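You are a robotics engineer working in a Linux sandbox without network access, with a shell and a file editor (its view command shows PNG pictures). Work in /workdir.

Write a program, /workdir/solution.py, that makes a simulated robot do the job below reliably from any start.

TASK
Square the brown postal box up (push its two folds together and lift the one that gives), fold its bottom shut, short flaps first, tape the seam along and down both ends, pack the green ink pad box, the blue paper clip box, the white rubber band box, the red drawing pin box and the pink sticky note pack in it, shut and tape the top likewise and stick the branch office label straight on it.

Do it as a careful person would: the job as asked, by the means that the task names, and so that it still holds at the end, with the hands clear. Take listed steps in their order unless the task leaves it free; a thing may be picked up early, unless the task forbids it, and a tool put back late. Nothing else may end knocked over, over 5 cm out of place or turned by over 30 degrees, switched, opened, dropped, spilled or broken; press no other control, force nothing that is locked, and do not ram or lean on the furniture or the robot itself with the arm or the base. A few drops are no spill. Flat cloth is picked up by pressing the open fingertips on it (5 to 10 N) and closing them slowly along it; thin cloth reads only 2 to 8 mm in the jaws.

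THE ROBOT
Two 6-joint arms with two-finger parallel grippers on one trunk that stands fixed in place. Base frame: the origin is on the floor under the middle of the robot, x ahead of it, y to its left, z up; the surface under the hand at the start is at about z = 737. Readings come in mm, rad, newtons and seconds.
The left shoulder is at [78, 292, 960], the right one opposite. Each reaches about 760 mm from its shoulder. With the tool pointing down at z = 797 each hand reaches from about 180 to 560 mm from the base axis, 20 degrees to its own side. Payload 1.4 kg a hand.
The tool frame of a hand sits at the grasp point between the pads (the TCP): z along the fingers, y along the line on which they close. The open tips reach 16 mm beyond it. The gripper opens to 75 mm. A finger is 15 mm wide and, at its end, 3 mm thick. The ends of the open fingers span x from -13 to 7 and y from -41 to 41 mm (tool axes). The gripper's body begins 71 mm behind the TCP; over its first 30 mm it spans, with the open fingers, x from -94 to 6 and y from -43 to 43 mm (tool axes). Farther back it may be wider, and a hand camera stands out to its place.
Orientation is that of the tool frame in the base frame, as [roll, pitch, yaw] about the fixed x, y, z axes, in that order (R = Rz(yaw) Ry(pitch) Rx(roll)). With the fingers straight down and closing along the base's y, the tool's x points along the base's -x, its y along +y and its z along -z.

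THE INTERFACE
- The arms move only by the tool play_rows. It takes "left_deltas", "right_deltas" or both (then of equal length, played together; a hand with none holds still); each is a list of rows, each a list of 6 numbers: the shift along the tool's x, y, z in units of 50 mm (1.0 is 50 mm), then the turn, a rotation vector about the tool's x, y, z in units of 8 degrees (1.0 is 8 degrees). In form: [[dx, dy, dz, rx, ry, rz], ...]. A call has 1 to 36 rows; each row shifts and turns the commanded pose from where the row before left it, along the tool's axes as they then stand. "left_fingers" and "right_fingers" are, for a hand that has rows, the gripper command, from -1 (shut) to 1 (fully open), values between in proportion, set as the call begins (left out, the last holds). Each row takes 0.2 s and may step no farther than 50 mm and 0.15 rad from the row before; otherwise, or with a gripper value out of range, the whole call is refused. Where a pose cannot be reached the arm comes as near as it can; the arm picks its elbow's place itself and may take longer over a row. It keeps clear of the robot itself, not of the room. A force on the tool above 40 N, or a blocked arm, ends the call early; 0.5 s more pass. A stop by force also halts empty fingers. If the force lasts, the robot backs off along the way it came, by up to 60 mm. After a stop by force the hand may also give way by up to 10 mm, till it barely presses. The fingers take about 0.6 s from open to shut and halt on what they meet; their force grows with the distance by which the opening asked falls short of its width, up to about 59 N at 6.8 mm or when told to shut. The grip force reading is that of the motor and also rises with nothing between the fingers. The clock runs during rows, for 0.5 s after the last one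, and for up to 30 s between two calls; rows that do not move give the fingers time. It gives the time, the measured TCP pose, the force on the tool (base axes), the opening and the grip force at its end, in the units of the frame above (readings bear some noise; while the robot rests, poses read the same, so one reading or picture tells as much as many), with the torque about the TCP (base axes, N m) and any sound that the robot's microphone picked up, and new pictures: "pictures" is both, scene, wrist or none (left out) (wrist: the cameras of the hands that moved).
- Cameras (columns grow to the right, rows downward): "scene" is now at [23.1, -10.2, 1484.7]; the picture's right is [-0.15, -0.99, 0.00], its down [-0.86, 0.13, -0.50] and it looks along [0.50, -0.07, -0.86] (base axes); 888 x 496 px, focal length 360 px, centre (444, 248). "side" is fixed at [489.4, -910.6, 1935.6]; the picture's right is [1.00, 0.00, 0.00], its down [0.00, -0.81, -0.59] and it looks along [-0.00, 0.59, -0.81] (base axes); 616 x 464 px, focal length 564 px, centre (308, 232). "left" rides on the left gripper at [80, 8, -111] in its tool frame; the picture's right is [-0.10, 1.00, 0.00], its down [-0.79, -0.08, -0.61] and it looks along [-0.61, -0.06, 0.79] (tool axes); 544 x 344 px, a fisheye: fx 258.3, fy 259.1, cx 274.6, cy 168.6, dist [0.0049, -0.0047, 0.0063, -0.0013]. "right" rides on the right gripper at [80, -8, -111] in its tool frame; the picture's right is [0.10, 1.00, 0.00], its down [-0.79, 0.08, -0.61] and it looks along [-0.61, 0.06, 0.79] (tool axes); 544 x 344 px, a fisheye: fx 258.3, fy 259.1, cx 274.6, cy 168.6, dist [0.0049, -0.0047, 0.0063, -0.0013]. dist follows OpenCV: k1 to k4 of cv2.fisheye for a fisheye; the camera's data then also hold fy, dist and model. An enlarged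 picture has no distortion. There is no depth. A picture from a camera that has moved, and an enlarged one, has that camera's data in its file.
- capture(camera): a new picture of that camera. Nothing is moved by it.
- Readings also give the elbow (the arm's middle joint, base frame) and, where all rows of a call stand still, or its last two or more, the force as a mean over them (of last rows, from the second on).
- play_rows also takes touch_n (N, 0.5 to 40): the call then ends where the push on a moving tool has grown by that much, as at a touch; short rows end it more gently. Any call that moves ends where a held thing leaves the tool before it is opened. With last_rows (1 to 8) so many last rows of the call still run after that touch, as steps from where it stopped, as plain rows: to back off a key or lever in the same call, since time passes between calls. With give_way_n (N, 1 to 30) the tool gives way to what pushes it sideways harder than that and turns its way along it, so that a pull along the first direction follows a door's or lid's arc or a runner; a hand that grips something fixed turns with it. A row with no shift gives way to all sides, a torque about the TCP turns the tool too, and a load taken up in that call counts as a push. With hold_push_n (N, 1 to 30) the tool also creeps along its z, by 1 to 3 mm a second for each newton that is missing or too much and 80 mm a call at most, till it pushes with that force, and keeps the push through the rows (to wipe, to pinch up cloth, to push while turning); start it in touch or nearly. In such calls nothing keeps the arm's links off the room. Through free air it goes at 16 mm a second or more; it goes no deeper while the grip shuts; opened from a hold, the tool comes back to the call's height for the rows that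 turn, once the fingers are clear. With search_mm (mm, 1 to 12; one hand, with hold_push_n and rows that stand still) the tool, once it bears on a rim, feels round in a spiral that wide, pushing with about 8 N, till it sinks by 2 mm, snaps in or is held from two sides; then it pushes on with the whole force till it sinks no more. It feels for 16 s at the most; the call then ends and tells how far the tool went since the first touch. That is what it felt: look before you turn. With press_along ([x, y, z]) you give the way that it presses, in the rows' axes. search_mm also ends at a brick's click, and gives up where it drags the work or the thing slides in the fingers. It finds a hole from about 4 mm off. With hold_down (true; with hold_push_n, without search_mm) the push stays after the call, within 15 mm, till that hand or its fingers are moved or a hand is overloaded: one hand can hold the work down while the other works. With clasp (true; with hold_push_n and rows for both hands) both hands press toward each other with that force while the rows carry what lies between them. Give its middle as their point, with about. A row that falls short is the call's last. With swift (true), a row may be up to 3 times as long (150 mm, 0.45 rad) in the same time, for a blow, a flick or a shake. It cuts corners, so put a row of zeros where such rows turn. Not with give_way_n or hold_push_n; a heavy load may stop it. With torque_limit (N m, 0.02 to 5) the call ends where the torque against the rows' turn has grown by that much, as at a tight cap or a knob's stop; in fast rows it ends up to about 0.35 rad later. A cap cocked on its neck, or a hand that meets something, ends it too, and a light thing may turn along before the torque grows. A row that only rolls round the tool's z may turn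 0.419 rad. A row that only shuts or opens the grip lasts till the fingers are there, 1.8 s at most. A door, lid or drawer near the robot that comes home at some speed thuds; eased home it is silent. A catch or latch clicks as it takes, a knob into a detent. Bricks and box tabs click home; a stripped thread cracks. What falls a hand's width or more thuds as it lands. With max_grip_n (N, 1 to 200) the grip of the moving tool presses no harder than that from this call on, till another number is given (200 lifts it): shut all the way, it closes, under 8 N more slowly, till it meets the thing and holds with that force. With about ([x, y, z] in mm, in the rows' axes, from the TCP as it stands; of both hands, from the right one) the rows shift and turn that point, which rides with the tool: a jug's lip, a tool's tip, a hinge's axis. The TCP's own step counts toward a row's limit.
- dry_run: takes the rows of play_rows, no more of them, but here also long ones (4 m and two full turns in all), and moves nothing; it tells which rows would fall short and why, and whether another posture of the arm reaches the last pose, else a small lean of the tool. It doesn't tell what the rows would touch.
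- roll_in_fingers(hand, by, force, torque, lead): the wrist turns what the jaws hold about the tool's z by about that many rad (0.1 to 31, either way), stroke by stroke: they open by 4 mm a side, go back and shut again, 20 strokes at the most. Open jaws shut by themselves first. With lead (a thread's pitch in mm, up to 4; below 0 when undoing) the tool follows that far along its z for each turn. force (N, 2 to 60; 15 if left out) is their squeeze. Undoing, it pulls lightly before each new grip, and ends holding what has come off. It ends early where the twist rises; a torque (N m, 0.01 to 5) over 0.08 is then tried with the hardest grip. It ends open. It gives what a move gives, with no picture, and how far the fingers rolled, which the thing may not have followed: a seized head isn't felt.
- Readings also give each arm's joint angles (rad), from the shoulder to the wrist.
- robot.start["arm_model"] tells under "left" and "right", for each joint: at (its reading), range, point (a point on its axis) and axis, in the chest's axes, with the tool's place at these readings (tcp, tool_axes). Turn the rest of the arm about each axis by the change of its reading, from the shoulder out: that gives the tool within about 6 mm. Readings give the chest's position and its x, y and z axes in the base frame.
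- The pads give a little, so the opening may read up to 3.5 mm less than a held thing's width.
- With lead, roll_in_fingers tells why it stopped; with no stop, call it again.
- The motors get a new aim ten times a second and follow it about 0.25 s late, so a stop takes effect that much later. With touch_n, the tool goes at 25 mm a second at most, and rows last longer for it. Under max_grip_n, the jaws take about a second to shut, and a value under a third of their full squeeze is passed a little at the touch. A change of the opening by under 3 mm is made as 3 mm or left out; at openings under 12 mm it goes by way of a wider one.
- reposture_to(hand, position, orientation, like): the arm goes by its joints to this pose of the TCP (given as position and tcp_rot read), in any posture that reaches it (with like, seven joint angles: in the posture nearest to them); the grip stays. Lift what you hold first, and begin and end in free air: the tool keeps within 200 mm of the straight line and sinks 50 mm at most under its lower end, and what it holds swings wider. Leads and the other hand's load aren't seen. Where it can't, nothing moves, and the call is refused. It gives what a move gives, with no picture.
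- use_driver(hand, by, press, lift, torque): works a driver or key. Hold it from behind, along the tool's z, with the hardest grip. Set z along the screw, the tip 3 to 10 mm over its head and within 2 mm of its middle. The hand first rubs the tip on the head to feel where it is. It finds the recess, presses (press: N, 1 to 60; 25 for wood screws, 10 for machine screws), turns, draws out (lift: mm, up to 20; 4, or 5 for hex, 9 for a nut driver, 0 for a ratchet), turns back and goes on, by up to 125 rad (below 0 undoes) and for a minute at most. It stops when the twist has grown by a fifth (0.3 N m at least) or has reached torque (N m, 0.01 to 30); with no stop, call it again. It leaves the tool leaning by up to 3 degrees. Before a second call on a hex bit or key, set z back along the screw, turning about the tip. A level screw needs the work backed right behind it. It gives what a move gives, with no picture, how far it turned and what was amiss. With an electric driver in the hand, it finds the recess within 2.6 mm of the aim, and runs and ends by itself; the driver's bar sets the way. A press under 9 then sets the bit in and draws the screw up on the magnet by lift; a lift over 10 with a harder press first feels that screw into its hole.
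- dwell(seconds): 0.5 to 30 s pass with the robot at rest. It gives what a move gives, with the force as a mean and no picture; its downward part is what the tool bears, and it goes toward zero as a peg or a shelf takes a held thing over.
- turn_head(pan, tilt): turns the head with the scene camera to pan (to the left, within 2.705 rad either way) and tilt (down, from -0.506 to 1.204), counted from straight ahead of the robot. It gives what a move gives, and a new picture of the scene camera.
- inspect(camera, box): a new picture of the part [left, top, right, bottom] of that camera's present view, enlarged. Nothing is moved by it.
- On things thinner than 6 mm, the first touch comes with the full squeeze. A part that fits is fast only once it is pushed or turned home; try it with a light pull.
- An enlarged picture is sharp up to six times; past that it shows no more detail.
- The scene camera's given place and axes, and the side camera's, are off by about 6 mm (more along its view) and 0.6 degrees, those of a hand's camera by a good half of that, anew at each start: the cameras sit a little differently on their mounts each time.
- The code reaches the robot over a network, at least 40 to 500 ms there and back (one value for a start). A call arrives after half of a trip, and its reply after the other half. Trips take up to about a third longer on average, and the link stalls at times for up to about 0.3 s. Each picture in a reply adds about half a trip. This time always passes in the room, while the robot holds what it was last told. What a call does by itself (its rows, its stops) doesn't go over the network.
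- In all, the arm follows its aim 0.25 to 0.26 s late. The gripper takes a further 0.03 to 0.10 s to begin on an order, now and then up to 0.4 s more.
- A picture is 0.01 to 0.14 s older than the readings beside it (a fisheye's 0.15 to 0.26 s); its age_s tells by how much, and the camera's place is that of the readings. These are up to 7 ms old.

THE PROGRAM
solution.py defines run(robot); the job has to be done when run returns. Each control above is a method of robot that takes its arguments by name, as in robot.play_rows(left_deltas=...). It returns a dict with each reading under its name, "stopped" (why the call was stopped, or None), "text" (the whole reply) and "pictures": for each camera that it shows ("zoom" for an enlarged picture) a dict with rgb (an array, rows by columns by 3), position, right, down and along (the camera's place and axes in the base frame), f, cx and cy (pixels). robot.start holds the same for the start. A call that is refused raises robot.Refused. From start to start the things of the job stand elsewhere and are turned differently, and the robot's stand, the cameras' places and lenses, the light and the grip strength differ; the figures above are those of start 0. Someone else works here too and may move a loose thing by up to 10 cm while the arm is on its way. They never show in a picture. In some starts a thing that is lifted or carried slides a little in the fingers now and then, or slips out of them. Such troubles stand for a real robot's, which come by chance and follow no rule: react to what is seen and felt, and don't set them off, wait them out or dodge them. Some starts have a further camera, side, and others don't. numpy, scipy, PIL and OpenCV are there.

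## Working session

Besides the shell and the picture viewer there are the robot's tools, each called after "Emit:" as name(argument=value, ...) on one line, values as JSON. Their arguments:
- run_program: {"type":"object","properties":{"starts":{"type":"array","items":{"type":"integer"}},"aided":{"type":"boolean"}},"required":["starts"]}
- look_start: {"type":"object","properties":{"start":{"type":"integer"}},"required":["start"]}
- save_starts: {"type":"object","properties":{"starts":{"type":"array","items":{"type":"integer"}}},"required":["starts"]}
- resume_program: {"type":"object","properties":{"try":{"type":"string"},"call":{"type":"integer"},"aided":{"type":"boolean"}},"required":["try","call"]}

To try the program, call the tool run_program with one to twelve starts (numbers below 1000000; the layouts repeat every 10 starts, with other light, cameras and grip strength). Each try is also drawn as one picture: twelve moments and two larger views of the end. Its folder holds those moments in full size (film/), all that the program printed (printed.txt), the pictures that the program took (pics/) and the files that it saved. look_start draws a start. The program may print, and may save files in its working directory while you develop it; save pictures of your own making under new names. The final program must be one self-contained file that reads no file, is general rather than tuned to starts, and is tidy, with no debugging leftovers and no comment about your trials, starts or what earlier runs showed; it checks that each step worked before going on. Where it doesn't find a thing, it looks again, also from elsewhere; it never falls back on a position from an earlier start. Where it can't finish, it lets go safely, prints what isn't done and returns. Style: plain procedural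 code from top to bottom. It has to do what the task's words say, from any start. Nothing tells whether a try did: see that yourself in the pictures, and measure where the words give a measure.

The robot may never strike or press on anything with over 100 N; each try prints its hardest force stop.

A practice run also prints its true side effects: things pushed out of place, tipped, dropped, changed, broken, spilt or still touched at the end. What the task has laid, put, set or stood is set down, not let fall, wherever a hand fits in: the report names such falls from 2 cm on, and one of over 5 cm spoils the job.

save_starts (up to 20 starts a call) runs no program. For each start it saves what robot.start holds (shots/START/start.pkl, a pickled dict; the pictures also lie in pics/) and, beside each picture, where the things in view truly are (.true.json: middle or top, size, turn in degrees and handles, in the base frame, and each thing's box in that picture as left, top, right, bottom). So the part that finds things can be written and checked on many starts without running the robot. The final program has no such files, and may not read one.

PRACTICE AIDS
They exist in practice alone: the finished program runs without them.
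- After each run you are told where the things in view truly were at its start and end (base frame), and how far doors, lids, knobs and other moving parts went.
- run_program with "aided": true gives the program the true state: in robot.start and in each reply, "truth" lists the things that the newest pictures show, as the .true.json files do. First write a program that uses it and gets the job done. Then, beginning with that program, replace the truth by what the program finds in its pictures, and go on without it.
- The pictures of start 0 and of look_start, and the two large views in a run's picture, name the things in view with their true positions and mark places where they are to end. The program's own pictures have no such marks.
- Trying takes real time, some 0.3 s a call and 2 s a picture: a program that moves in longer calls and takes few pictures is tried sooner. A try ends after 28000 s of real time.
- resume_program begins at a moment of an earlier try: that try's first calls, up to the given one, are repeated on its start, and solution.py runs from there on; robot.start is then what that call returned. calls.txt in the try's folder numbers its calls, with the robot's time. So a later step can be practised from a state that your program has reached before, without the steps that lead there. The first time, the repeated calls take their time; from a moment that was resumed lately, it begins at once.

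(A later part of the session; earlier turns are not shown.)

Emit:
run_program(starts=[185,186,187,188,189,190,191,193])

```text
start 185: the program ran to its end; ended at 1638 s after 547 calls; force stops 0; side effects: none; picture: runs/132_start185/film.png
truly, at the start (base frame, mm): brown postal box middle [392.0, 127.0, 742.0], turned -83.0 degrees; green ink pad box middle [379.0, 445.0, 759.0], turned -88.0 degrees; brown postal box inside top [353.0, 123.0, 819.0], turned -83.0 degrees; blue paper clip box middle [269.0, 441.0, 761.0], turned -88.0 degrees; white rubber band box middle [450.0, 357.0, 763.0], turned -88.0 degrees; red drawing pin box middle [268.0, 351.0, 762.0], turned -88.0 degrees; pink sticky note pack middle [356.0, 354.0, 764.0], turned -88.0 degrees; branch office label middle [472.0, -401.0, 815.0], turned -57.0 degrees; goods board middle [358.0, 399.0, 744.0], turned -88.0 degrees; label feeder middle [493.0, -387.0, 778.0], turned -57.0 degrees; red tape gun middle [409.0, -223.0, 769.0], turned 8.0 degrees; brown postal box left bottom flap middle [309.0, 153.0, 748.0], turned to 0.0 degrees (shut 90.0, open 0.0); brown postal box left wall middle [388.0, 162.0, 748.0], turned to 2.0 degrees (shut 90.0, open 0.0); brown postal box front bottom flap middle [309.0, 118.0, 742.0], turned to 0.0 degrees (shut 90.0, open 0.0); brown postal box left top flap middle [468.0, 171.0, 748.0], turned to 0.0 degrees (shut 90.0, open 0.0); brown postal box front top flap middle [476.0, 137.0, 742.0], turned to 0.0 degrees (shut 90.0, open 0.0)
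truly, at the end (base frame, mm): brown postal box middle [513.0, 41.0, 788.0], turned -39.0 degrees; blue paper clip box middle [444.0, -44.0, 758.0], turned -129.0 degrees; red drawing pin box middle [476.0, 12.0, 760.0], turned -129.0 degrees; pink sticky note pack middle [495.0, -90.0, 763.0], turned -128.0 degrees; branch office label middle [483.0, 5.0, 835.0], turned 51.0 degrees; goods board middle [358.0, 399.0, 744.0], turned -88.0 degrees; red tape gun middle [403.0, -232.0, 769.0], turned 4.0 degrees; label feeder middle [493.0, -387.0, 778.0], turned -57.0 degrees; brown postal box left top flap middle [407.0, 27.0, 830.0], turned to 89.8 degrees (shut 90.0, open 0.0); brown postal box left wall middle [378.0, 51.0, 788.0], turned to 90.0 degrees (shut 90.0, open 0.0); brown postal box back wall middle [416.0, -79.0, 788.0], turned to 90.0 degrees (shut 90.0, open 0.0); brown postal box front top flap middle [489.0, 11.0, 833.0], turned to 90.0 degrees (shut 90.0, open 0.0); brown postal box back top flap middle [440.0, -49.0, 833.0], turned to 90.1 degrees (shut 90.0, open 0.0); brown postal box left bottom flap middle [407.0, 27.0, 746.0], turned to 89.7 degrees (shut 90.0, open 0.0); brown postal box right top flap middle [522.0, -65.0, 830.0], turned to 89.8 degrees (shut 90.0, open 0.0); brown postal box front bottom flap middle [489.0, 11.0, 742.0], turned to 90.0 degrees (shut 90.0, open 0.0)
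truly, parts that move: brown postal box left bottom flap turns from 90 (shut) to 0 (open) degrees: 0 at the start, 0 to 109.8 on the way, 89.7 at the end; brown postal box left wall turns from 90 (shut) to 0 (open) degrees: 2 at the start, 2 to 135 on the way, 90 at the end; brown postal box front bottom flap turns from 90 (shut) to 0 (open) degrees: 0 at the start, -1.1 to 90.4 on the way, 90 at the end; brown postal box left top flap turns from 90 (shut) to 0 (open) degrees: 0 at the start, 0 to 109.9 on the way, 89.8 at the end; brown postal box front top flap turns from 90 (shut) to 0 (open) degrees: 0 at the start, -1.4 to 90 on the way, 90 at the end; brown postal box back wall turns from 90 (shut) to 0 (open) degrees: 178 at the start, 45 to 178 on the way, 90 at the end; brown postal box right top flap turns from 90 (shut) to 0 (open) degrees: -0 at the start, -0 to 109.3 on the way, 89.8 at the end; brown postal box right bottom flap turns from 90 (shut) to 0 (open) degrees: -0 at the start, -0 to 109.2 on the way, 89.7 at the end
Trouble with taping the bottom: stopped in row 7 (right hand): the held thing left the tool; the commanded pose is now the measured one.
Trouble with taping the bottom: the tape gun's roller has left its way.
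Trouble with packing thing 4 of 5: stopped in row 8 (left hand): the held thing left the tool; the commanded pose is now the measured one.
Trouble with packing thing 4 of 5: stopped in row 5 (left hand): the held thing left the tool; the commanded pose is now the measured one.
The parcel is packed, taped and labelled.

start 186: the program ran to its end; ended at 1283 s after 472 calls; force stops 0; side effects: none; picture: runs/132_start186/film.png
truly, at the start (base frame, mm): green ink pad box middle [482.0, 236.0, 758.0], turned 87.0 degrees; brown postal box inside top [413.0, 27.0, 817.0], turned -87.0 degrees; blue paper clip box middle [592.0, 231.0, 760.0], turned 87.0 degrees; white rubber band box middle [418.0, 329.0, 762.0], turned 87.0 degrees; red drawing pin box middle [600.0, 321.0, 761.0], turned 87.0 degrees; pink sticky note pack middle [512.0, 325.0, 763.0], turned 87.0 degrees; branch office label middle [492.0, -503.0, 814.0], turned -90.0 degrees; brown postal box front bottom flap middle [369.0, 25.0, 741.0], turned to 0.0 degrees (shut 90.0, open 0.0); brown postal box back bottom flap middle [377.0, -125.0, 750.0], turned to 0.0 degrees (shut 90.0, open 0.0); brown postal box left bottom flap middle [371.0, 60.0, 747.0], turned to 0.0 degrees (shut 90.0, open 0.0); brown postal box back wall middle [461.0, -120.0, 750.0], turned to 178.0 degrees (shut 90.0, open 0.0); brown postal box left wall middle [451.0, 64.0, 747.0], turned to 2.0 degrees (shut 90.0, open 0.0); goods board middle [506.0, 280.0, 743.0], turned 87.0 degrees; brown postal box front top flap middle [537.0, 34.0, 741.0], turned to 0.0 degrees (shut 90.0, open 0.0); brown postal box left top flap middle [531.0, 69.0, 747.0], turned to 0.0 degrees (shut 90.0, open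 0.0); brown postal box back top flap middle [545.0, -116.0, 750.0], turned to 0.0 degrees (shut 90.0, open 0.0)
truly, at the end (base frame, mm): brown postal box middle [547.0, 27.0, 786.0], turned -55.0 degrees; green ink pad box middle [457.0, -34.0, 757.0], turned 35.0 degrees; brown postal box inside top [484.0, -17.0, 747.0], turned -55.0 degrees; blue paper clip box middle [537.0, -50.0, 787.0], turned 37.0 degrees; white rubber band box middle [507.0, 5.0, 759.0], turned 35.0 degrees; red drawing pin box middle [549.0, -50.0, 760.0], turned 36.0 degrees; pink sticky note pack middle [495.0, -93.0, 762.0], turned 38.0 degrees; branch office label middle [510.0, -1.0, 834.0], turned 34.0 degrees; red tape gun middle [444.0, -338.0, 768.0], turned 2.0 degrees; brown postal box left wall middle [421.0, 75.0, 786.0], turned to 89.4 degrees (shut 90.0, open 0.0); goods board middle [506.0, 280.0, 743.0], turned 87.0 degrees; brown postal box left top flap middle [443.0, 43.0, 828.0], turned to 89.8 degrees (shut 90.0, open 0.0); label feeder middle [518.0, -503.0, 776.0], turned -90.0 degrees; brown postal box back wall middle [421.0, -62.0, 786.0], turned to 90.6 degrees (shut 90.0, open 0.0); brown postal box back top flap middle [453.0, -40.0, 832.0], turned to 90.1 degrees (shut 90.0, open 0.0); brown postal box left bottom flap middle [443.0, 43.0, 744.0], turned to 89.7 degrees (shut 90.0, open 0.0)
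truly, parts that move: brown postal box front bottom flap turns from 90 (shut) to 0 (open) degrees: 0 at the start, -1.1 to 90.3 on the way, 90 at the end; brown postal box back bottom flap turns from 90 (shut) to 0 (open) degrees: 0 at the start, -13.3 to 90.3 on the way, 90 at the end; brown postal box left bottom flap turns from 90 (shut) to 0 (open) degrees: 0 at the start, 0 to 109.7 on the way, 89.7 at the end; brown postal box back wall turns from 90 (shut) to 0 (open) degrees: 178 at the start, 45 to 178 on the way, 90.6 at the end; brown postal box left wall turns from 90 (shut) to 0 (open) degrees: 2 at the start, 2 to 135 on the way, 89.4 at the end; brown postal box front top flap turns from 90 (shut) to 0 (open) degrees: 0 at the start, -13 to 90.2 on the way, 90.1 at the end; brown postal box left top flap turns from 90 (shut) to 0 (open) degrees: 0 at the start, 0 to 110 on the way, 89.8 at the end; brown postal box back top flap turns from 90 (shut) to 0 (open) degrees: 0 at the start, -1 to 90.3 on the way, 90.1 at the end
The parcel is packed, taped and labelled.

start 187: the program ran to its end; ended at 1425 s after 515 calls; force stops 0; side effects: none; picture: runs/132_start187/film.png
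truly, at the start (base frame, mm): green ink pad box middle [502.0, 313.0, 751.0], turned -99.0 degrees; brown postal box inside top [422.0, 24.0, 810.0], turned -105.0 degrees; blue paper clip box middle [393.0, 330.0, 753.0], turned -99.0 degrees; white rubber band box middle [555.0, 213.0, 755.0], turned -99.0 degrees; red drawing pin box middle [375.0, 241.0, 754.0], turned -99.0 degrees; pink sticky note pack middle [462.0, 228.0, 756.0], turned -99.0 degrees; branch office label middle [344.0, -509.0, 807.0], turned -75.0 degrees; brown postal box back bottom flap middle [339.0, -108.0, 743.0], turned to 0.0 degrees (shut 90.0, open 0.0); goods board middle [473.0, 271.0, 736.0], turned -99.0 degrees; brown postal box left bottom flap middle [392.0, 69.0, 740.0], turned to 0.0 degrees (shut 90.0, open 0.0); brown postal box front bottom flap middle [379.0, 36.0, 734.0], turned to 0.0 degrees (shut 90.0, open 0.0); brown postal box back wall middle [420.0, -131.0, 743.0], turned to 178.0 degrees (shut 90.0, open 0.0); brown postal box left wall middle [469.0, 48.0, 740.0], turned to 2.0 degrees (shut 90.0, open 0.0); brown postal box back top flap middle [501.0, -153.0, 743.0], turned to 0.0 degrees (shut 90.0, open 0.0); brown postal box left top flap middle [546.0, 26.0, 740.0], turned to 0.0 degrees (shut 90.0, open 0.0); red tape gun middle [369.0, -327.0, 761.0], turned -9.0 degrees
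truly, at the end (base frame, mm): brown postal box middle [535.0, 23.0, 779.0], turned -56.0 degrees; green ink pad box middle [523.0, -52.0, 780.0], turned -146.0 degrees; brown postal box inside top [472.0, -20.0, 740.0], turned -56.0 degrees; blue paper clip box middle [450.0, -37.0, 750.0], turned -146.0 degrees; white rubber band box middle [534.0, -55.0, 754.0], turned -148.0 degrees; red drawing pin box middle [495.0, 2.0, 751.0], turned -146.0 degrees; pink sticky note pack middle [480.0, -95.0, 755.0], turned -144.0 degrees; branch office label middle [497.0, -2.0, 827.0], turned 33.0 degrees; red tape gun middle [367.0, -330.0, 761.0], turned -10.0 degrees; label feeder middle [369.0, -502.0, 769.0], turned -74.0 degrees; goods board middle [473.0, 271.0, 736.0], turned -99.0 degrees; brown postal box left wall middle [409.0, 72.0, 779.0], turned to 89.8 degrees (shut 90.0, open 0.0); brown postal box left top flap middle [430.0, 41.0, 821.0], turned to 89.7 degrees (shut 90.0, open 0.0); brown postal box left bottom flap middle [430.0, 41.0, 737.0], turned to 89.7 degrees (shut 90.0, open 0.0); brown postal box front top flap middle [504.0, 1.0, 825.0], turned to 89.8 degrees (shut 90.0, open 0.0); brown postal box back wall middle [408.0, -64.0, 779.0], turned to 90.2 degrees (shut 90.0, open 0.0)
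truly, parts that move: brown postal box back bottom flap turns from 90 (shut) to 0 (open) degrees: 0 at the start, -14.8 to 90.3 on the way, 90 at the end; brown postal box left bottom flap turns from 90 (shut) to 0 (open) degrees: 0 at the start, 0 to 109.6 on the way, 89.7 at the end; brown postal box front bottom flap turns from 90 (shut) to 0 (open) degrees: 0 at the start, -1 to 90.3 on the way, 90 at the end; brown postal box back wall turns from 90 (shut) to 0 (open) degrees: 178 at the start, 45 to 178 on the way, 90.2 at the end; brown postal box left wall turns from 90 (shut) to 0 (open) degrees: 2 at the start, 2 to 135 on the way, 89.8 at the end; brown postal box back top flap turns from 90 (shut) to 0 (open) degrees: 0 at the start, -1.4 to 90.3 on the way, 90.1 at the end; brown postal box left top flap turns from 90 (shut) to 0 (open) degrees: 0 at the start, 0 to 109.8 on the way, 89.7 at the end; brown postal box front top flap turns from 90 (shut) to 0 (open) degrees: 0 at the start, -11.2 to 89.8 on the way, 89.8 at the end
Trouble with laying the label on: stopped in row 14 (right hand): the held thing left the tool; the commanded pose is now the measured one.
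The parcel is packed, taped and labelled.

start 188: the program ran to its end; ended at 1465 s after 491 calls; force stops 0; side effects: none; picture: runs/132_start188/film.png
truly, at the start (base frame, mm): green ink pad box middle [530.0, 268.0, 760.0], turned -100.0 degrees; brown postal box inside top [448.0, -5.0, 820.0], turned -111.0 degrees; blue paper clip box middle [422.0, 288.0, 762.0], turned -100.0 degrees; white rubber band box middle [580.0, 167.0, 764.0], turned -100.0 degrees; red drawing pin box middle [401.0, 200.0, 763.0], turned -100.0 degrees; pink sticky note pack middle [488.0, 184.0, 765.0], turned -100.0 degrees; branch office label middle [320.0, -496.0, 816.0], turned -99.0 degrees; brown postal box back bottom flap middle [353.0, -130.0, 752.0], turned to 0.0 degrees (shut 90.0, open 0.0); brown postal box left bottom flap middle [423.0, 42.0, 750.0], turned to 0.0 degrees (shut 90.0, open 0.0); brown postal box front bottom flap middle [407.0, 11.0, 743.0], turned to 0.0 degrees (shut 90.0, open 0.0); brown postal box back wall middle [432.0, -159.0, 752.0], turned to 178.0 degrees (shut 90.0, open 0.0); brown postal box right wall middle [419.0, -192.0, 746.0], turned to 2.0 degrees (shut 90.0, open 0.0); goods board middle [500.0, 228.0, 745.0], turned -100.0 degrees; brown postal box left wall middle [498.0, 14.0, 750.0], turned to 2.0 degrees (shut 90.0, open 0.0); brown postal box back top flap middle [510.0, -189.0, 752.0], turned to 0.0 degrees (shut 90.0, open 0.0); brown postal box right top flap middle [494.0, -221.0, 746.0], turned to -0.0 degrees (shut 90.0, open 0.0)
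truly, at the end (base frame, mm): brown postal box middle [502.0, -27.0, 789.0], turned -46.0 degrees; green ink pad box middle [506.0, -107.0, 789.0], turned -136.0 degrees; brown postal box inside top [447.0, -80.0, 749.0], turned -46.0 degrees; blue paper clip box middle [426.0, -109.0, 760.0], turned -133.0 degrees; white rubber band box middle [513.0, -107.0, 763.0], turned -136.0 degrees; red drawing pin box middle [467.0, -56.0, 759.0], turned -134.0 degrees; pink sticky note pack middle [470.0, -157.0, 764.0], turned -134.0 degrees; branch office label middle [473.0, -61.0, 836.0], turned 46.0 degrees; red tape gun middle [381.0, -361.0, 770.0], turned -10.0 degrees; label feeder middle [346.0, -500.0, 779.0], turned -99.0 degrees; brown postal box back wall middle [395.0, -138.0, 789.0], turned to 92.3 degrees (shut 90.0, open 0.0); brown postal box back top flap middle [423.0, -111.0, 834.0], turned to 90.2 degrees (shut 90.0, open 0.0); goods board middle [500.0, 228.0, 745.0], turned -100.0 degrees; brown postal box right top flap middle [499.0, -137.0, 831.0], turned to 89.9 degrees (shut 90.0, open 0.0); brown postal box left wall middle [371.0, -2.0, 789.0], turned to 87.7 degrees (shut 90.0, open 0.0); brown postal box left top flap middle [398.0, -28.0, 831.0], turned to 89.9 degrees (shut 90.0, open 0.0)
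truly, parts that move: brown postal box back bottom flap turns from 90 (shut) to 0 (open) degrees: 0 at the start, -7.8 to 90.3 on the way, 90 at the end; brown postal box left bottom flap turns from 90 (shut) to 0 (open) degrees: 0 at the start, 0 to 110.3 on the way, 89.7 at the end; brown postal box front bottom flap turns from 90 (shut) to 0 (open) degrees: 0 at the start, -0.7 to 90.3 on the way, 90 at the end; brown postal box back wall turns from 90 (shut) to 0 (open) degrees: 178 at the start, 45 to 178 on the way, 92.3 at the end; brown postal box right wall turns from 90 (shut) to 0 (open) degrees: 2 at the start, 2 to 135 on the way, 87.7 at the end; brown postal box left wall turns from 90 (shut) to 0 (open) degrees: 2 at the start, 2 to 135 on the way, 87.7 at the end; brown postal box back top flap turns from 90 (shut) to 0 (open) degrees: 0 at the start, -1.1 to 90.3 on the way, 90.2 at the end; brown postal box right top flap turns from 90 (shut) to 0 (open) degrees: -0 at the start, -1.6 to 110.2 on the way, 89.9 at the end
The parcel is packed, taped and labelled.

start 189: the program ran to its end; ended at 1302 s after 464 calls; force stops 0; side effects: none; picture: runs/132_start189/film.png
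truly, at the start (base frame, mm): brown postal box middle [486.0, -43.0, 744.0], turned -94.0 degrees; green ink pad box middle [562.0, 263.0, 761.0], turned -100.0 degrees; brown postal box inside top [446.0, -40.0, 821.0], turned -94.0 degrees; blue paper clip box middle [453.0, 282.0, 763.0], turned -100.0 degrees; white rubber band box middle [614.0, 163.0, 765.0], turned -100.0 degrees; red drawing pin box middle [434.0, 194.0, 764.0], turned -100.0 degrees; pink sticky note pack middle [521.0, 179.0, 766.0], turned -100.0 degrees; branch office label middle [452.0, -566.0, 817.0], turned -80.0 degrees; brown postal box back bottom flap middle [393.0, -187.0, 753.0], turned to 0.0 degrees (shut 90.0, open 0.0); brown postal box front bottom flap middle [402.0, -37.0, 744.0], turned to 0.0 degrees (shut 90.0, open 0.0); brown postal box left bottom flap middle [408.0, -2.0, 750.0], turned to 0.0 degrees (shut 90.0, open 0.0); brown postal box right bottom flap middle [395.0, -222.0, 747.0], turned to -0.0 degrees (shut 90.0, open 0.0); brown postal box back wall middle [477.0, -192.0, 753.0], turned to 178.0 degrees (shut 90.0, open 0.0); goods board middle [533.0, 223.0, 746.0], turned -100.0 degrees; brown postal box left wall middle [488.0, -7.0, 750.0], turned to 2.0 degrees (shut 90.0, open 0.0); brown postal box right wall middle [474.0, -227.0, 747.0], turned to 2.0 degrees (shut 90.0, open 0.0)
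truly, at the end (base frame, mm): brown postal box middle [506.0, -5.0, 790.0], turned -45.0 degrees; brown postal box inside top [452.0, -59.0, 750.0], turned -45.0 degrees; blue paper clip box middle [436.0, -87.0, 761.0], turned -135.0 degrees; white rubber band box middle [519.0, -84.0, 764.0], turned -140.0 degrees; red drawing pin box middle [467.0, -32.0, 762.0], turned -134.0 degrees; branch office label middle [476.0, -38.0, 837.0], turned 44.0 degrees; red tape gun middle [444.0, -393.0, 771.0], turned -9.0 degrees; brown postal box back wall middle [398.0, -114.0, 790.0], turned to 90.5 degrees (shut 90.0, open 0.0); brown postal box back top flap middle [425.0, -87.0, 835.0], turned to 90.2 degrees (shut 90.0, open 0.0); brown postal box left wall middle [373.0, 20.0, 790.0], turned to 89.5 degrees (shut 90.0, open 0.0); label feeder middle [477.0, -562.0, 780.0], turned -80.0 degrees; goods board middle [533.0, 223.0, 746.0], turned -100.0 degrees; brown postal box left top flap middle [400.0, -7.0, 831.0], turned to 89.9 degrees (shut 90.0, open 0.0); brown postal box right top flap middle [504.0, -112.0, 831.0], turned to 89.9 degrees (shut 90.0, open 0.0); brown postal box right wall middle [531.0, -139.0, 790.0], turned to 89.5 degrees (shut 90.0, open 0.0); brown postal box back bottom flap middle [425.0, -87.0, 744.0], turned to 90.0 degrees (shut 90.0, open 0.0)
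truly, parts that move: brown postal box back bottom flap turns from 90 (shut) to 0 (open) degrees: 0 at the start, -12.7 to 90.3 on the way, 90 at the end; brown postal box front bottom flap turns from 90 (shut) to 0 (open) degrees: 0 at the start, -1.2 to 90.3 on the way, 90 at the end; brown postal box left bottom flap turns from 90 (shut) to 0 (open) degrees: 0 at the start, 0 to 109.5 on the way, 89.7 at the end; brown postal box right bottom flap turns from 90 (shut) to 0 (open) degrees: -0 at the start, -0 to 114.8 on the way, 89.7 at the end; brown postal box back wall turns from 90 (shut) to 0 (open) degrees: 178 at the start, 45 to 178 on the way, 90.5 at the end; brown postal box left wall turns from 90 (shut) to 0 (open) degrees: 2 at the start, 2 to 135 on the way, 89.5 at the end; brown postal box right wall turns from 90 (shut) to 0 (open) degrees: 2 at the start, 2 to 135 on the way, 89.5 at the end; brown postal box back top flap turns from 90 (shut) to 0 (open) degrees: 0 at the start, -1.4 to 90.3 on the way, 90.2 at the end
The parcel is packed, taped and labelled.

start 190: the program ran to its end; ended at 1477 s after 463 calls; force stops 0; side effects: none; picture: runs/132_start190/film.png
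truly, at the start (base frame, mm): brown postal box middle [428.0, 14.0, 736.0], turned -99.0 degrees; green ink pad box middle [494.0, 313.0, 753.0], turned -99.0 degrees; brown postal box inside top [389.0, 20.0, 813.0], turned -99.0 degrees; blue paper clip box middle [385.0, 330.0, 755.0], turned -99.0 degrees; white rubber band box middle [547.0, 213.0, 757.0], turned -99.0 degrees; red drawing pin box middle [367.0, 242.0, 756.0], turned -99.0 degrees; pink sticky note pack middle [454.0, 228.0, 758.0], turned -99.0 degrees; branch office label middle [359.0, -502.0, 810.0], turned -75.0 degrees; brown postal box back bottom flap middle [323.0, -121.0, 745.0], turned to 0.0 degrees (shut 90.0, open 0.0); brown postal box front bottom flap middle [345.0, 27.0, 736.0], turned to 0.0 degrees (shut 90.0, open 0.0); goods board middle [465.0, 272.0, 738.0], turned -99.0 degrees; brown postal box left bottom flap middle [355.0, 61.0, 743.0], turned to 0.0 degrees (shut 90.0, open 0.0); brown postal box back wall middle [405.0, -134.0, 745.0], turned to 178.0 degrees (shut 90.0, open 0.0); brown postal box left wall middle [434.0, 49.0, 743.0], turned to 2.0 degrees (shut 90.0, open 0.0); brown postal box back top flap middle [488.0, -147.0, 745.0], turned to 0.0 degrees (shut 90.0, open 0.0); brown postal box front top flap middle [511.0, 1.0, 736.0], turned to 0.0 degrees (shut 90.0, open 0.0)
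truly, at the end (base frame, mm): brown postal box middle [483.0, -90.0, 782.0], turned -53.0 degrees; green ink pad box middle [471.0, -165.0, 782.0], turned -142.0 degrees; brown postal box inside top [421.0, -136.0, 742.0], turned -53.0 degrees; blue paper clip box middle [397.0, -156.0, 753.0], turned -141.0 degrees; white rubber band box middle [485.0, -165.0, 757.0], turned -144.0 degrees; red drawing pin box middle [436.0, -103.0, 754.0], turned -143.0 degrees; pink sticky note pack middle [432.0, -210.0, 758.0], turned -143.0 degrees; branch office label middle [450.0, -118.0, 829.0], turned 36.0 degrees; red tape gun middle [357.0, -334.0, 763.0], turned -15.0 degrees; label feeder middle [384.0, -496.0, 772.0], turned -75.0 degrees; brown postal box back top flap middle [391.0, -159.0, 827.0], turned to 90.2 degrees (shut 90.0, open 0.0); brown postal box back wall middle [360.0, -182.0, 782.0], turned to 90.2 degrees (shut 90.0, open 0.0); brown postal box right top flap middle [466.0, -195.0, 824.0], turned to 89.9 degrees (shut 90.0, open 0.0); goods board middle [465.0, 272.0, 738.0], turned -99.0 degrees; brown postal box right wall middle [489.0, -226.0, 782.0], turned to 89.8 degrees (shut 90.0, open 0.0); brown postal box left top flap middle [377.0, -77.0, 824.0], turned to 89.9 degrees (shut 90.0, open 0.0)
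truly, parts that move: brown postal box back bottom flap turns from 90 (shut) to 0 (open) degrees: 0 at the start, -13 to 90.3 on the way, 90 at the end; brown postal box front bottom flap turns from 90 (shut) to 0 (open) degrees: 0 at the start, -0.7 to 90.3 on the way, 90 at the end; brown postal box left bottom flap turns from 90 (shut) to 0 (open) degrees: 0 at the start, 0 to 109.8 on the way, 89.7 at the end; brown postal box back wall turns from 90 (shut) to 0 (open) degrees: 178 at the start, 45 to 178 on the way, 90.2 at the end; brown postal box left wall turns from 90 (shut) to 0 (open) degrees: 2 at the start, 2 to 135 on the way, 89.8 at the end; brown postal box back top flap turns from 90 (shut) to 0 (open) degrees: 0 at the start, -0.5 to 90.3 on the way, 90.2 at the end; brown postal box front top flap turns from 90 (shut) to 0 (open) degrees: 0 at the start, -6.8 to 90.3 on the way, 90.2 at the end; brown postal box left top flap turns from 90 (shut) to 0 (open) degrees: 0 at the start, -1.2 to 109.9 on the way, 89.9 at the end
The parcel is packed, taped and labelled.

start 191: the program ran to its end; ended at 1517 s after 508 calls; force stops 0; side effects: none; picture: runs/132_start191/film.png
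truly, at the start (base frame, mm): brown postal box middle [536.0, 186.0, 740.0], turned -65.0 degrees; green ink pad box middle [455.0, 477.0, 757.0], turned -86.0 degrees; brown postal box inside top [500.0, 170.0, 816.0], turned -65.0 degrees; blue paper clip box middle [345.0, 469.0, 759.0], turned -86.0 degrees; white rubber band box middle [529.0, 392.0, 761.0], turned -86.0 degrees; red drawing pin box middle [348.0, 379.0, 760.0], turned -86.0 degrees; pink sticky note pack middle [435.0, 385.0, 762.0], turned -86.0 degrees; branch office label middle [605.0, -331.0, 813.0], turned -74.0 degrees; goods board middle [436.0, 430.0, 742.0], turned -86.0 degrees; brown postal box back bottom flap middle [523.0, 15.0, 749.0], turned to 0.0 degrees (shut 90.0, open 0.0); brown postal box front bottom flap middle [460.0, 151.0, 740.0], turned to 0.0 degrees (shut 90.0, open 0.0); brown postal box left bottom flap middle [448.0, 185.0, 746.0], turned to 0.0 degrees (shut 90.0, open 0.0); brown postal box right bottom flap middle [541.0, -15.0, 742.0], turned to -0.0 degrees (shut 90.0, open 0.0); brown postal box left wall middle [521.0, 218.0, 746.0], turned to 2.0 degrees (shut 90.0, open 0.0); brown postal box back wall middle [599.0, 50.0, 749.0], turned to 178.0 degrees (shut 90.0, open 0.0); brown postal box left top flap middle [594.0, 252.0, 746.0], turned to 0.0 degrees (shut 90.0, open 0.0)
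truly, at the end (base frame, mm): brown postal box middle [573.0, 136.0, 785.0], turned -27.0 degrees; green ink pad box middle [596.0, 65.0, 786.0], turned -117.0 degrees; brown postal box inside top [537.0, 68.0, 746.0], turned -27.0 degrees; blue paper clip box middle [523.0, 38.0, 756.0], turned -117.0 degrees; white rubber band box middle [611.0, 65.0, 760.0], turned -118.0 degrees; red drawing pin box middle [549.0, 100.0, 755.0], turned -118.0 degrees; pink sticky note pack middle [581.0, 5.0, 761.0], turned -117.0 degrees; branch office label middle [556.0, 94.0, 833.0], turned 63.0 degrees; brown postal box left top flap middle [472.0, 101.0, 827.0], turned to 89.8 degrees (shut 90.0, open 0.0); brown postal box left wall middle [438.0, 119.0, 785.0], turned to 89.8 degrees (shut 90.0, open 0.0); goods board middle [436.0, 430.0, 742.0], turned -86.0 degrees; brown postal box front top flap middle [555.0, 102.0, 831.0], turned to 90.1 degrees (shut 90.0, open 0.0); brown postal box left bottom flap middle [472.0, 101.0, 743.0], turned to 89.7 degrees (shut 90.0, open 0.0); brown postal box back top flap middle [520.0, 33.0, 831.0], turned to 90.1 degrees (shut 90.0, open 0.0); label feeder middle [630.0, -324.0, 775.0], turned -74.0 degrees; brown postal box front bottom flap middle [555.0, 102.0, 740.0], turned to 90.0 degrees (shut 90.0, open 0.0)
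truly, parts that move: brown postal box back bottom flap turns from 90 (shut) to 0 (open) degrees: 0 at the start, -14.1 to 90.1 on the way, 90 at the end; brown postal box front bottom flap turns from 90 (shut) to 0 (open) degrees: 0 at the start, -1 to 90.3 on the way, 90 at the end; brown postal box left bottom flap turns from 90 (shut) to 0 (open) degrees: 0 at the start, 0 to 111.6 on the way, 89.7 at the end; brown postal box right bottom flap turns from 90 (shut) to 0 (open) degrees: -0 at the start, -0 to 109.1 on the way, 89.7 at the end; brown postal box left wall turns from 90 (shut) to 0 (open) degrees: 2 at the start, 2 to 135 on the way, 89.8 at the end; brown postal box back wall turns from 90 (shut) to 0 (open) degrees: 178 at the start, 45 to 178 on the way, 90.2 at the end; brown postal box left top flap turns from 90 (shut) to 0 (open) degrees: 0 at the start, 0 to 109.6 on the way, 89.8 at the end; brown postal box front top flap turns from 90 (shut) to 0 (open) degrees: 0 at the start, -0.7 to 90.2 on the way, 90.1 at the end
Trouble with packing thing 5 of 5: the fingers missed the green ink pad box.
Trouble with packing thing 5 of 5: the green ink pad box has been moved.
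The parcel is packed, taped and labelled.

start 193: the program ran to its end; ended at 773 s after 267 calls; force stops 0; side effects: none; picture: runs/132_start193/film.png
truly, at the start (base frame, mm): green ink pad box middle [517.0, 435.0, 761.0], turned -92.0 degrees; brown postal box inside top [455.0, 153.0, 821.0], turned -102.0 degrees; blue paper clip box middle [407.0, 438.0, 763.0], turned -92.0 degrees; white rubber band box middle [582.0, 343.0, 765.0], turned -92.0 degrees; red drawing pin box middle [400.0, 348.0, 764.0], turned -92.0 degrees; pink sticky note pack middle [488.0, 345.0, 766.0], turned -92.0 degrees; branch office label middle [406.0, -366.0, 817.0], turned -100.0 degrees; brown postal box back bottom flap middle [381.0, 16.0, 753.0], turned to 0.0 degrees (shut 90.0, open 0.0); brown postal box back wall middle [463.0, -2.0, 753.0], turned to 178.0 degrees (shut 90.0, open 0.0); brown postal box front bottom flap middle [412.0, 163.0, 744.0], turned to 0.0 degrees (shut 90.0, open 0.0); brown postal box left bottom flap middle [423.0, 196.0, 750.0], turned to 0.0 degrees (shut 90.0, open 0.0); brown postal box back top flap middle [545.0, -19.0, 753.0], turned to 0.0 degrees (shut 90.0, open 0.0); goods board middle [494.0, 390.0, 746.0], turned -92.0 degrees; brown postal box left wall middle [501.0, 179.0, 750.0], turned to 2.0 degrees (shut 90.0, open 0.0); red tape gun middle [464.0, -211.0, 771.0], turned -3.0 degrees; brown postal box front top flap middle [576.0, 128.0, 744.0], turned to 0.0 degrees (shut 90.0, open 0.0)
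truly, at the end (base frame, mm): brown postal box middle [332.0, -231.0, 863.0], turned 1.0 degrees; green ink pad box middle [517.0, 435.0, 761.0], turned -92.0 degrees; brown postal box inside top [330.0, -154.0, 903.0], turned 1.0 degrees; blue paper clip box middle [407.0, 438.0, 763.0], turned -92.0 degrees; white rubber band box middle [582.0, 343.0, 765.0], turned -92.0 degrees; red drawing pin box middle [400.0, 348.0, 764.0], turned -92.0 degrees; pink sticky note pack middle [488.0, 342.0, 766.0], turned -92.0 degrees; branch office label middle [406.0, -366.0, 817.0], turned -100.0 degrees; brown postal box front bottom flap middle [331.0, -205.0, 937.0], turned to 42.2 degrees (shut 90.0, open 0.0); brown postal box left bottom flap middle [259.0, -157.0, 906.0], turned to 88.2 degrees (shut 90.0, open 0.0); brown postal box left wall middle [220.0, -156.0, 863.0], turned to 88.1 degrees (shut 90.0, open 0.0); brown postal box right bottom flap middle [406.0, -151.0, 906.0], turned to 88.4 degrees (shut 90.0, open 0.0); brown postal box back bottom flap middle [334.0, -105.0, 935.0], turned to 47.2 degrees (shut 90.0, open 0.0); brown postal box front top flap middle [332.0, -226.0, 780.0], turned to 6.6 degrees (shut 90.0, open 0.0); label feeder middle [432.0, -371.0, 780.0], turned -100.0 degrees; brown postal box right wall middle [444.0, -151.0, 863.0], turned to 88.1 degrees (shut 90.0, open 0.0)
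truly, parts that move: brown postal box back bottom flap turns from 90 (shut) to 0 (open) degrees: 0 at the start, -7.1 to 90.3 on the way, 47.2 at the end; brown postal box back wall turns from 90 (shut) to 0 (open) degrees: 178 at the start, 45 to 178 on the way, 91.9 at the end; brown postal box front bottom flap turns from 90 (shut) to 0 (open) degrees: 0 at the start, -0.6 to 90.4 on the way, 42.2 at the end; brown postal box left bottom flap turns from 90 (shut) to 0 (open) degrees: 0 at the start, 0 to 110 on the way, 88.2 at the end; brown postal box back top flap turns from 90 (shut) to 0 (open) degrees: 0 at the start, -1.8 to 2.4 on the way, 1.4 at the end; brown postal box left wall turns from 90 (shut) to 0 (open) degrees: 2 at the start, 2 to 135 on the way, 88.1 at the end; brown postal box front top flap turns from 90 (shut) to 0 (open) degrees: 0 at the start, 0 to 6.6 on the way, 6.6 at the end; brown postal box right wall turns from 90 (shut) to 0 (open) degrees: 2 at the start, 2 to 135 on the way, 88.1 at the end
Trouble with taping the bottom: the arms did not get through.
Trouble with letting go: the arms did not get through.
Trouble with letting go: the arms did not get through.
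Trouble with letting go: the arms did not get through.
Trouble with taping the bottom: the tape gun was not found.
Trouble with taping the bottom: the postal box was not found as it should stand.
Trouble with taping the bottom: the postal box was not found as it should stand.
Trouble with taping the bottom: the postal box was not found as it should stand.
Trouble with taping the bottom: the postal box was not found as it should stand.
Trouble with taping the bottom: the postal box was not found as it should stand.
Trouble with taping the bottom: the postal box was not found as it should stand.
Trouble with taping the bottom: the postal box was not found as it should stand.
Not done: taping the bottom; turning the box over; setting it for packing; packing thing 1 of 5; packing thing 2 of 5; packing thing 3 of 5; packing thing 4 of 5; packing thing 5 of 5; creasing the right top flap; creasing the left top flap; folding the near top flap; folding the far top flap; turning the box for taping its top; taping the top; putting the tape gun back; laying the label on; pressing the label down.
```

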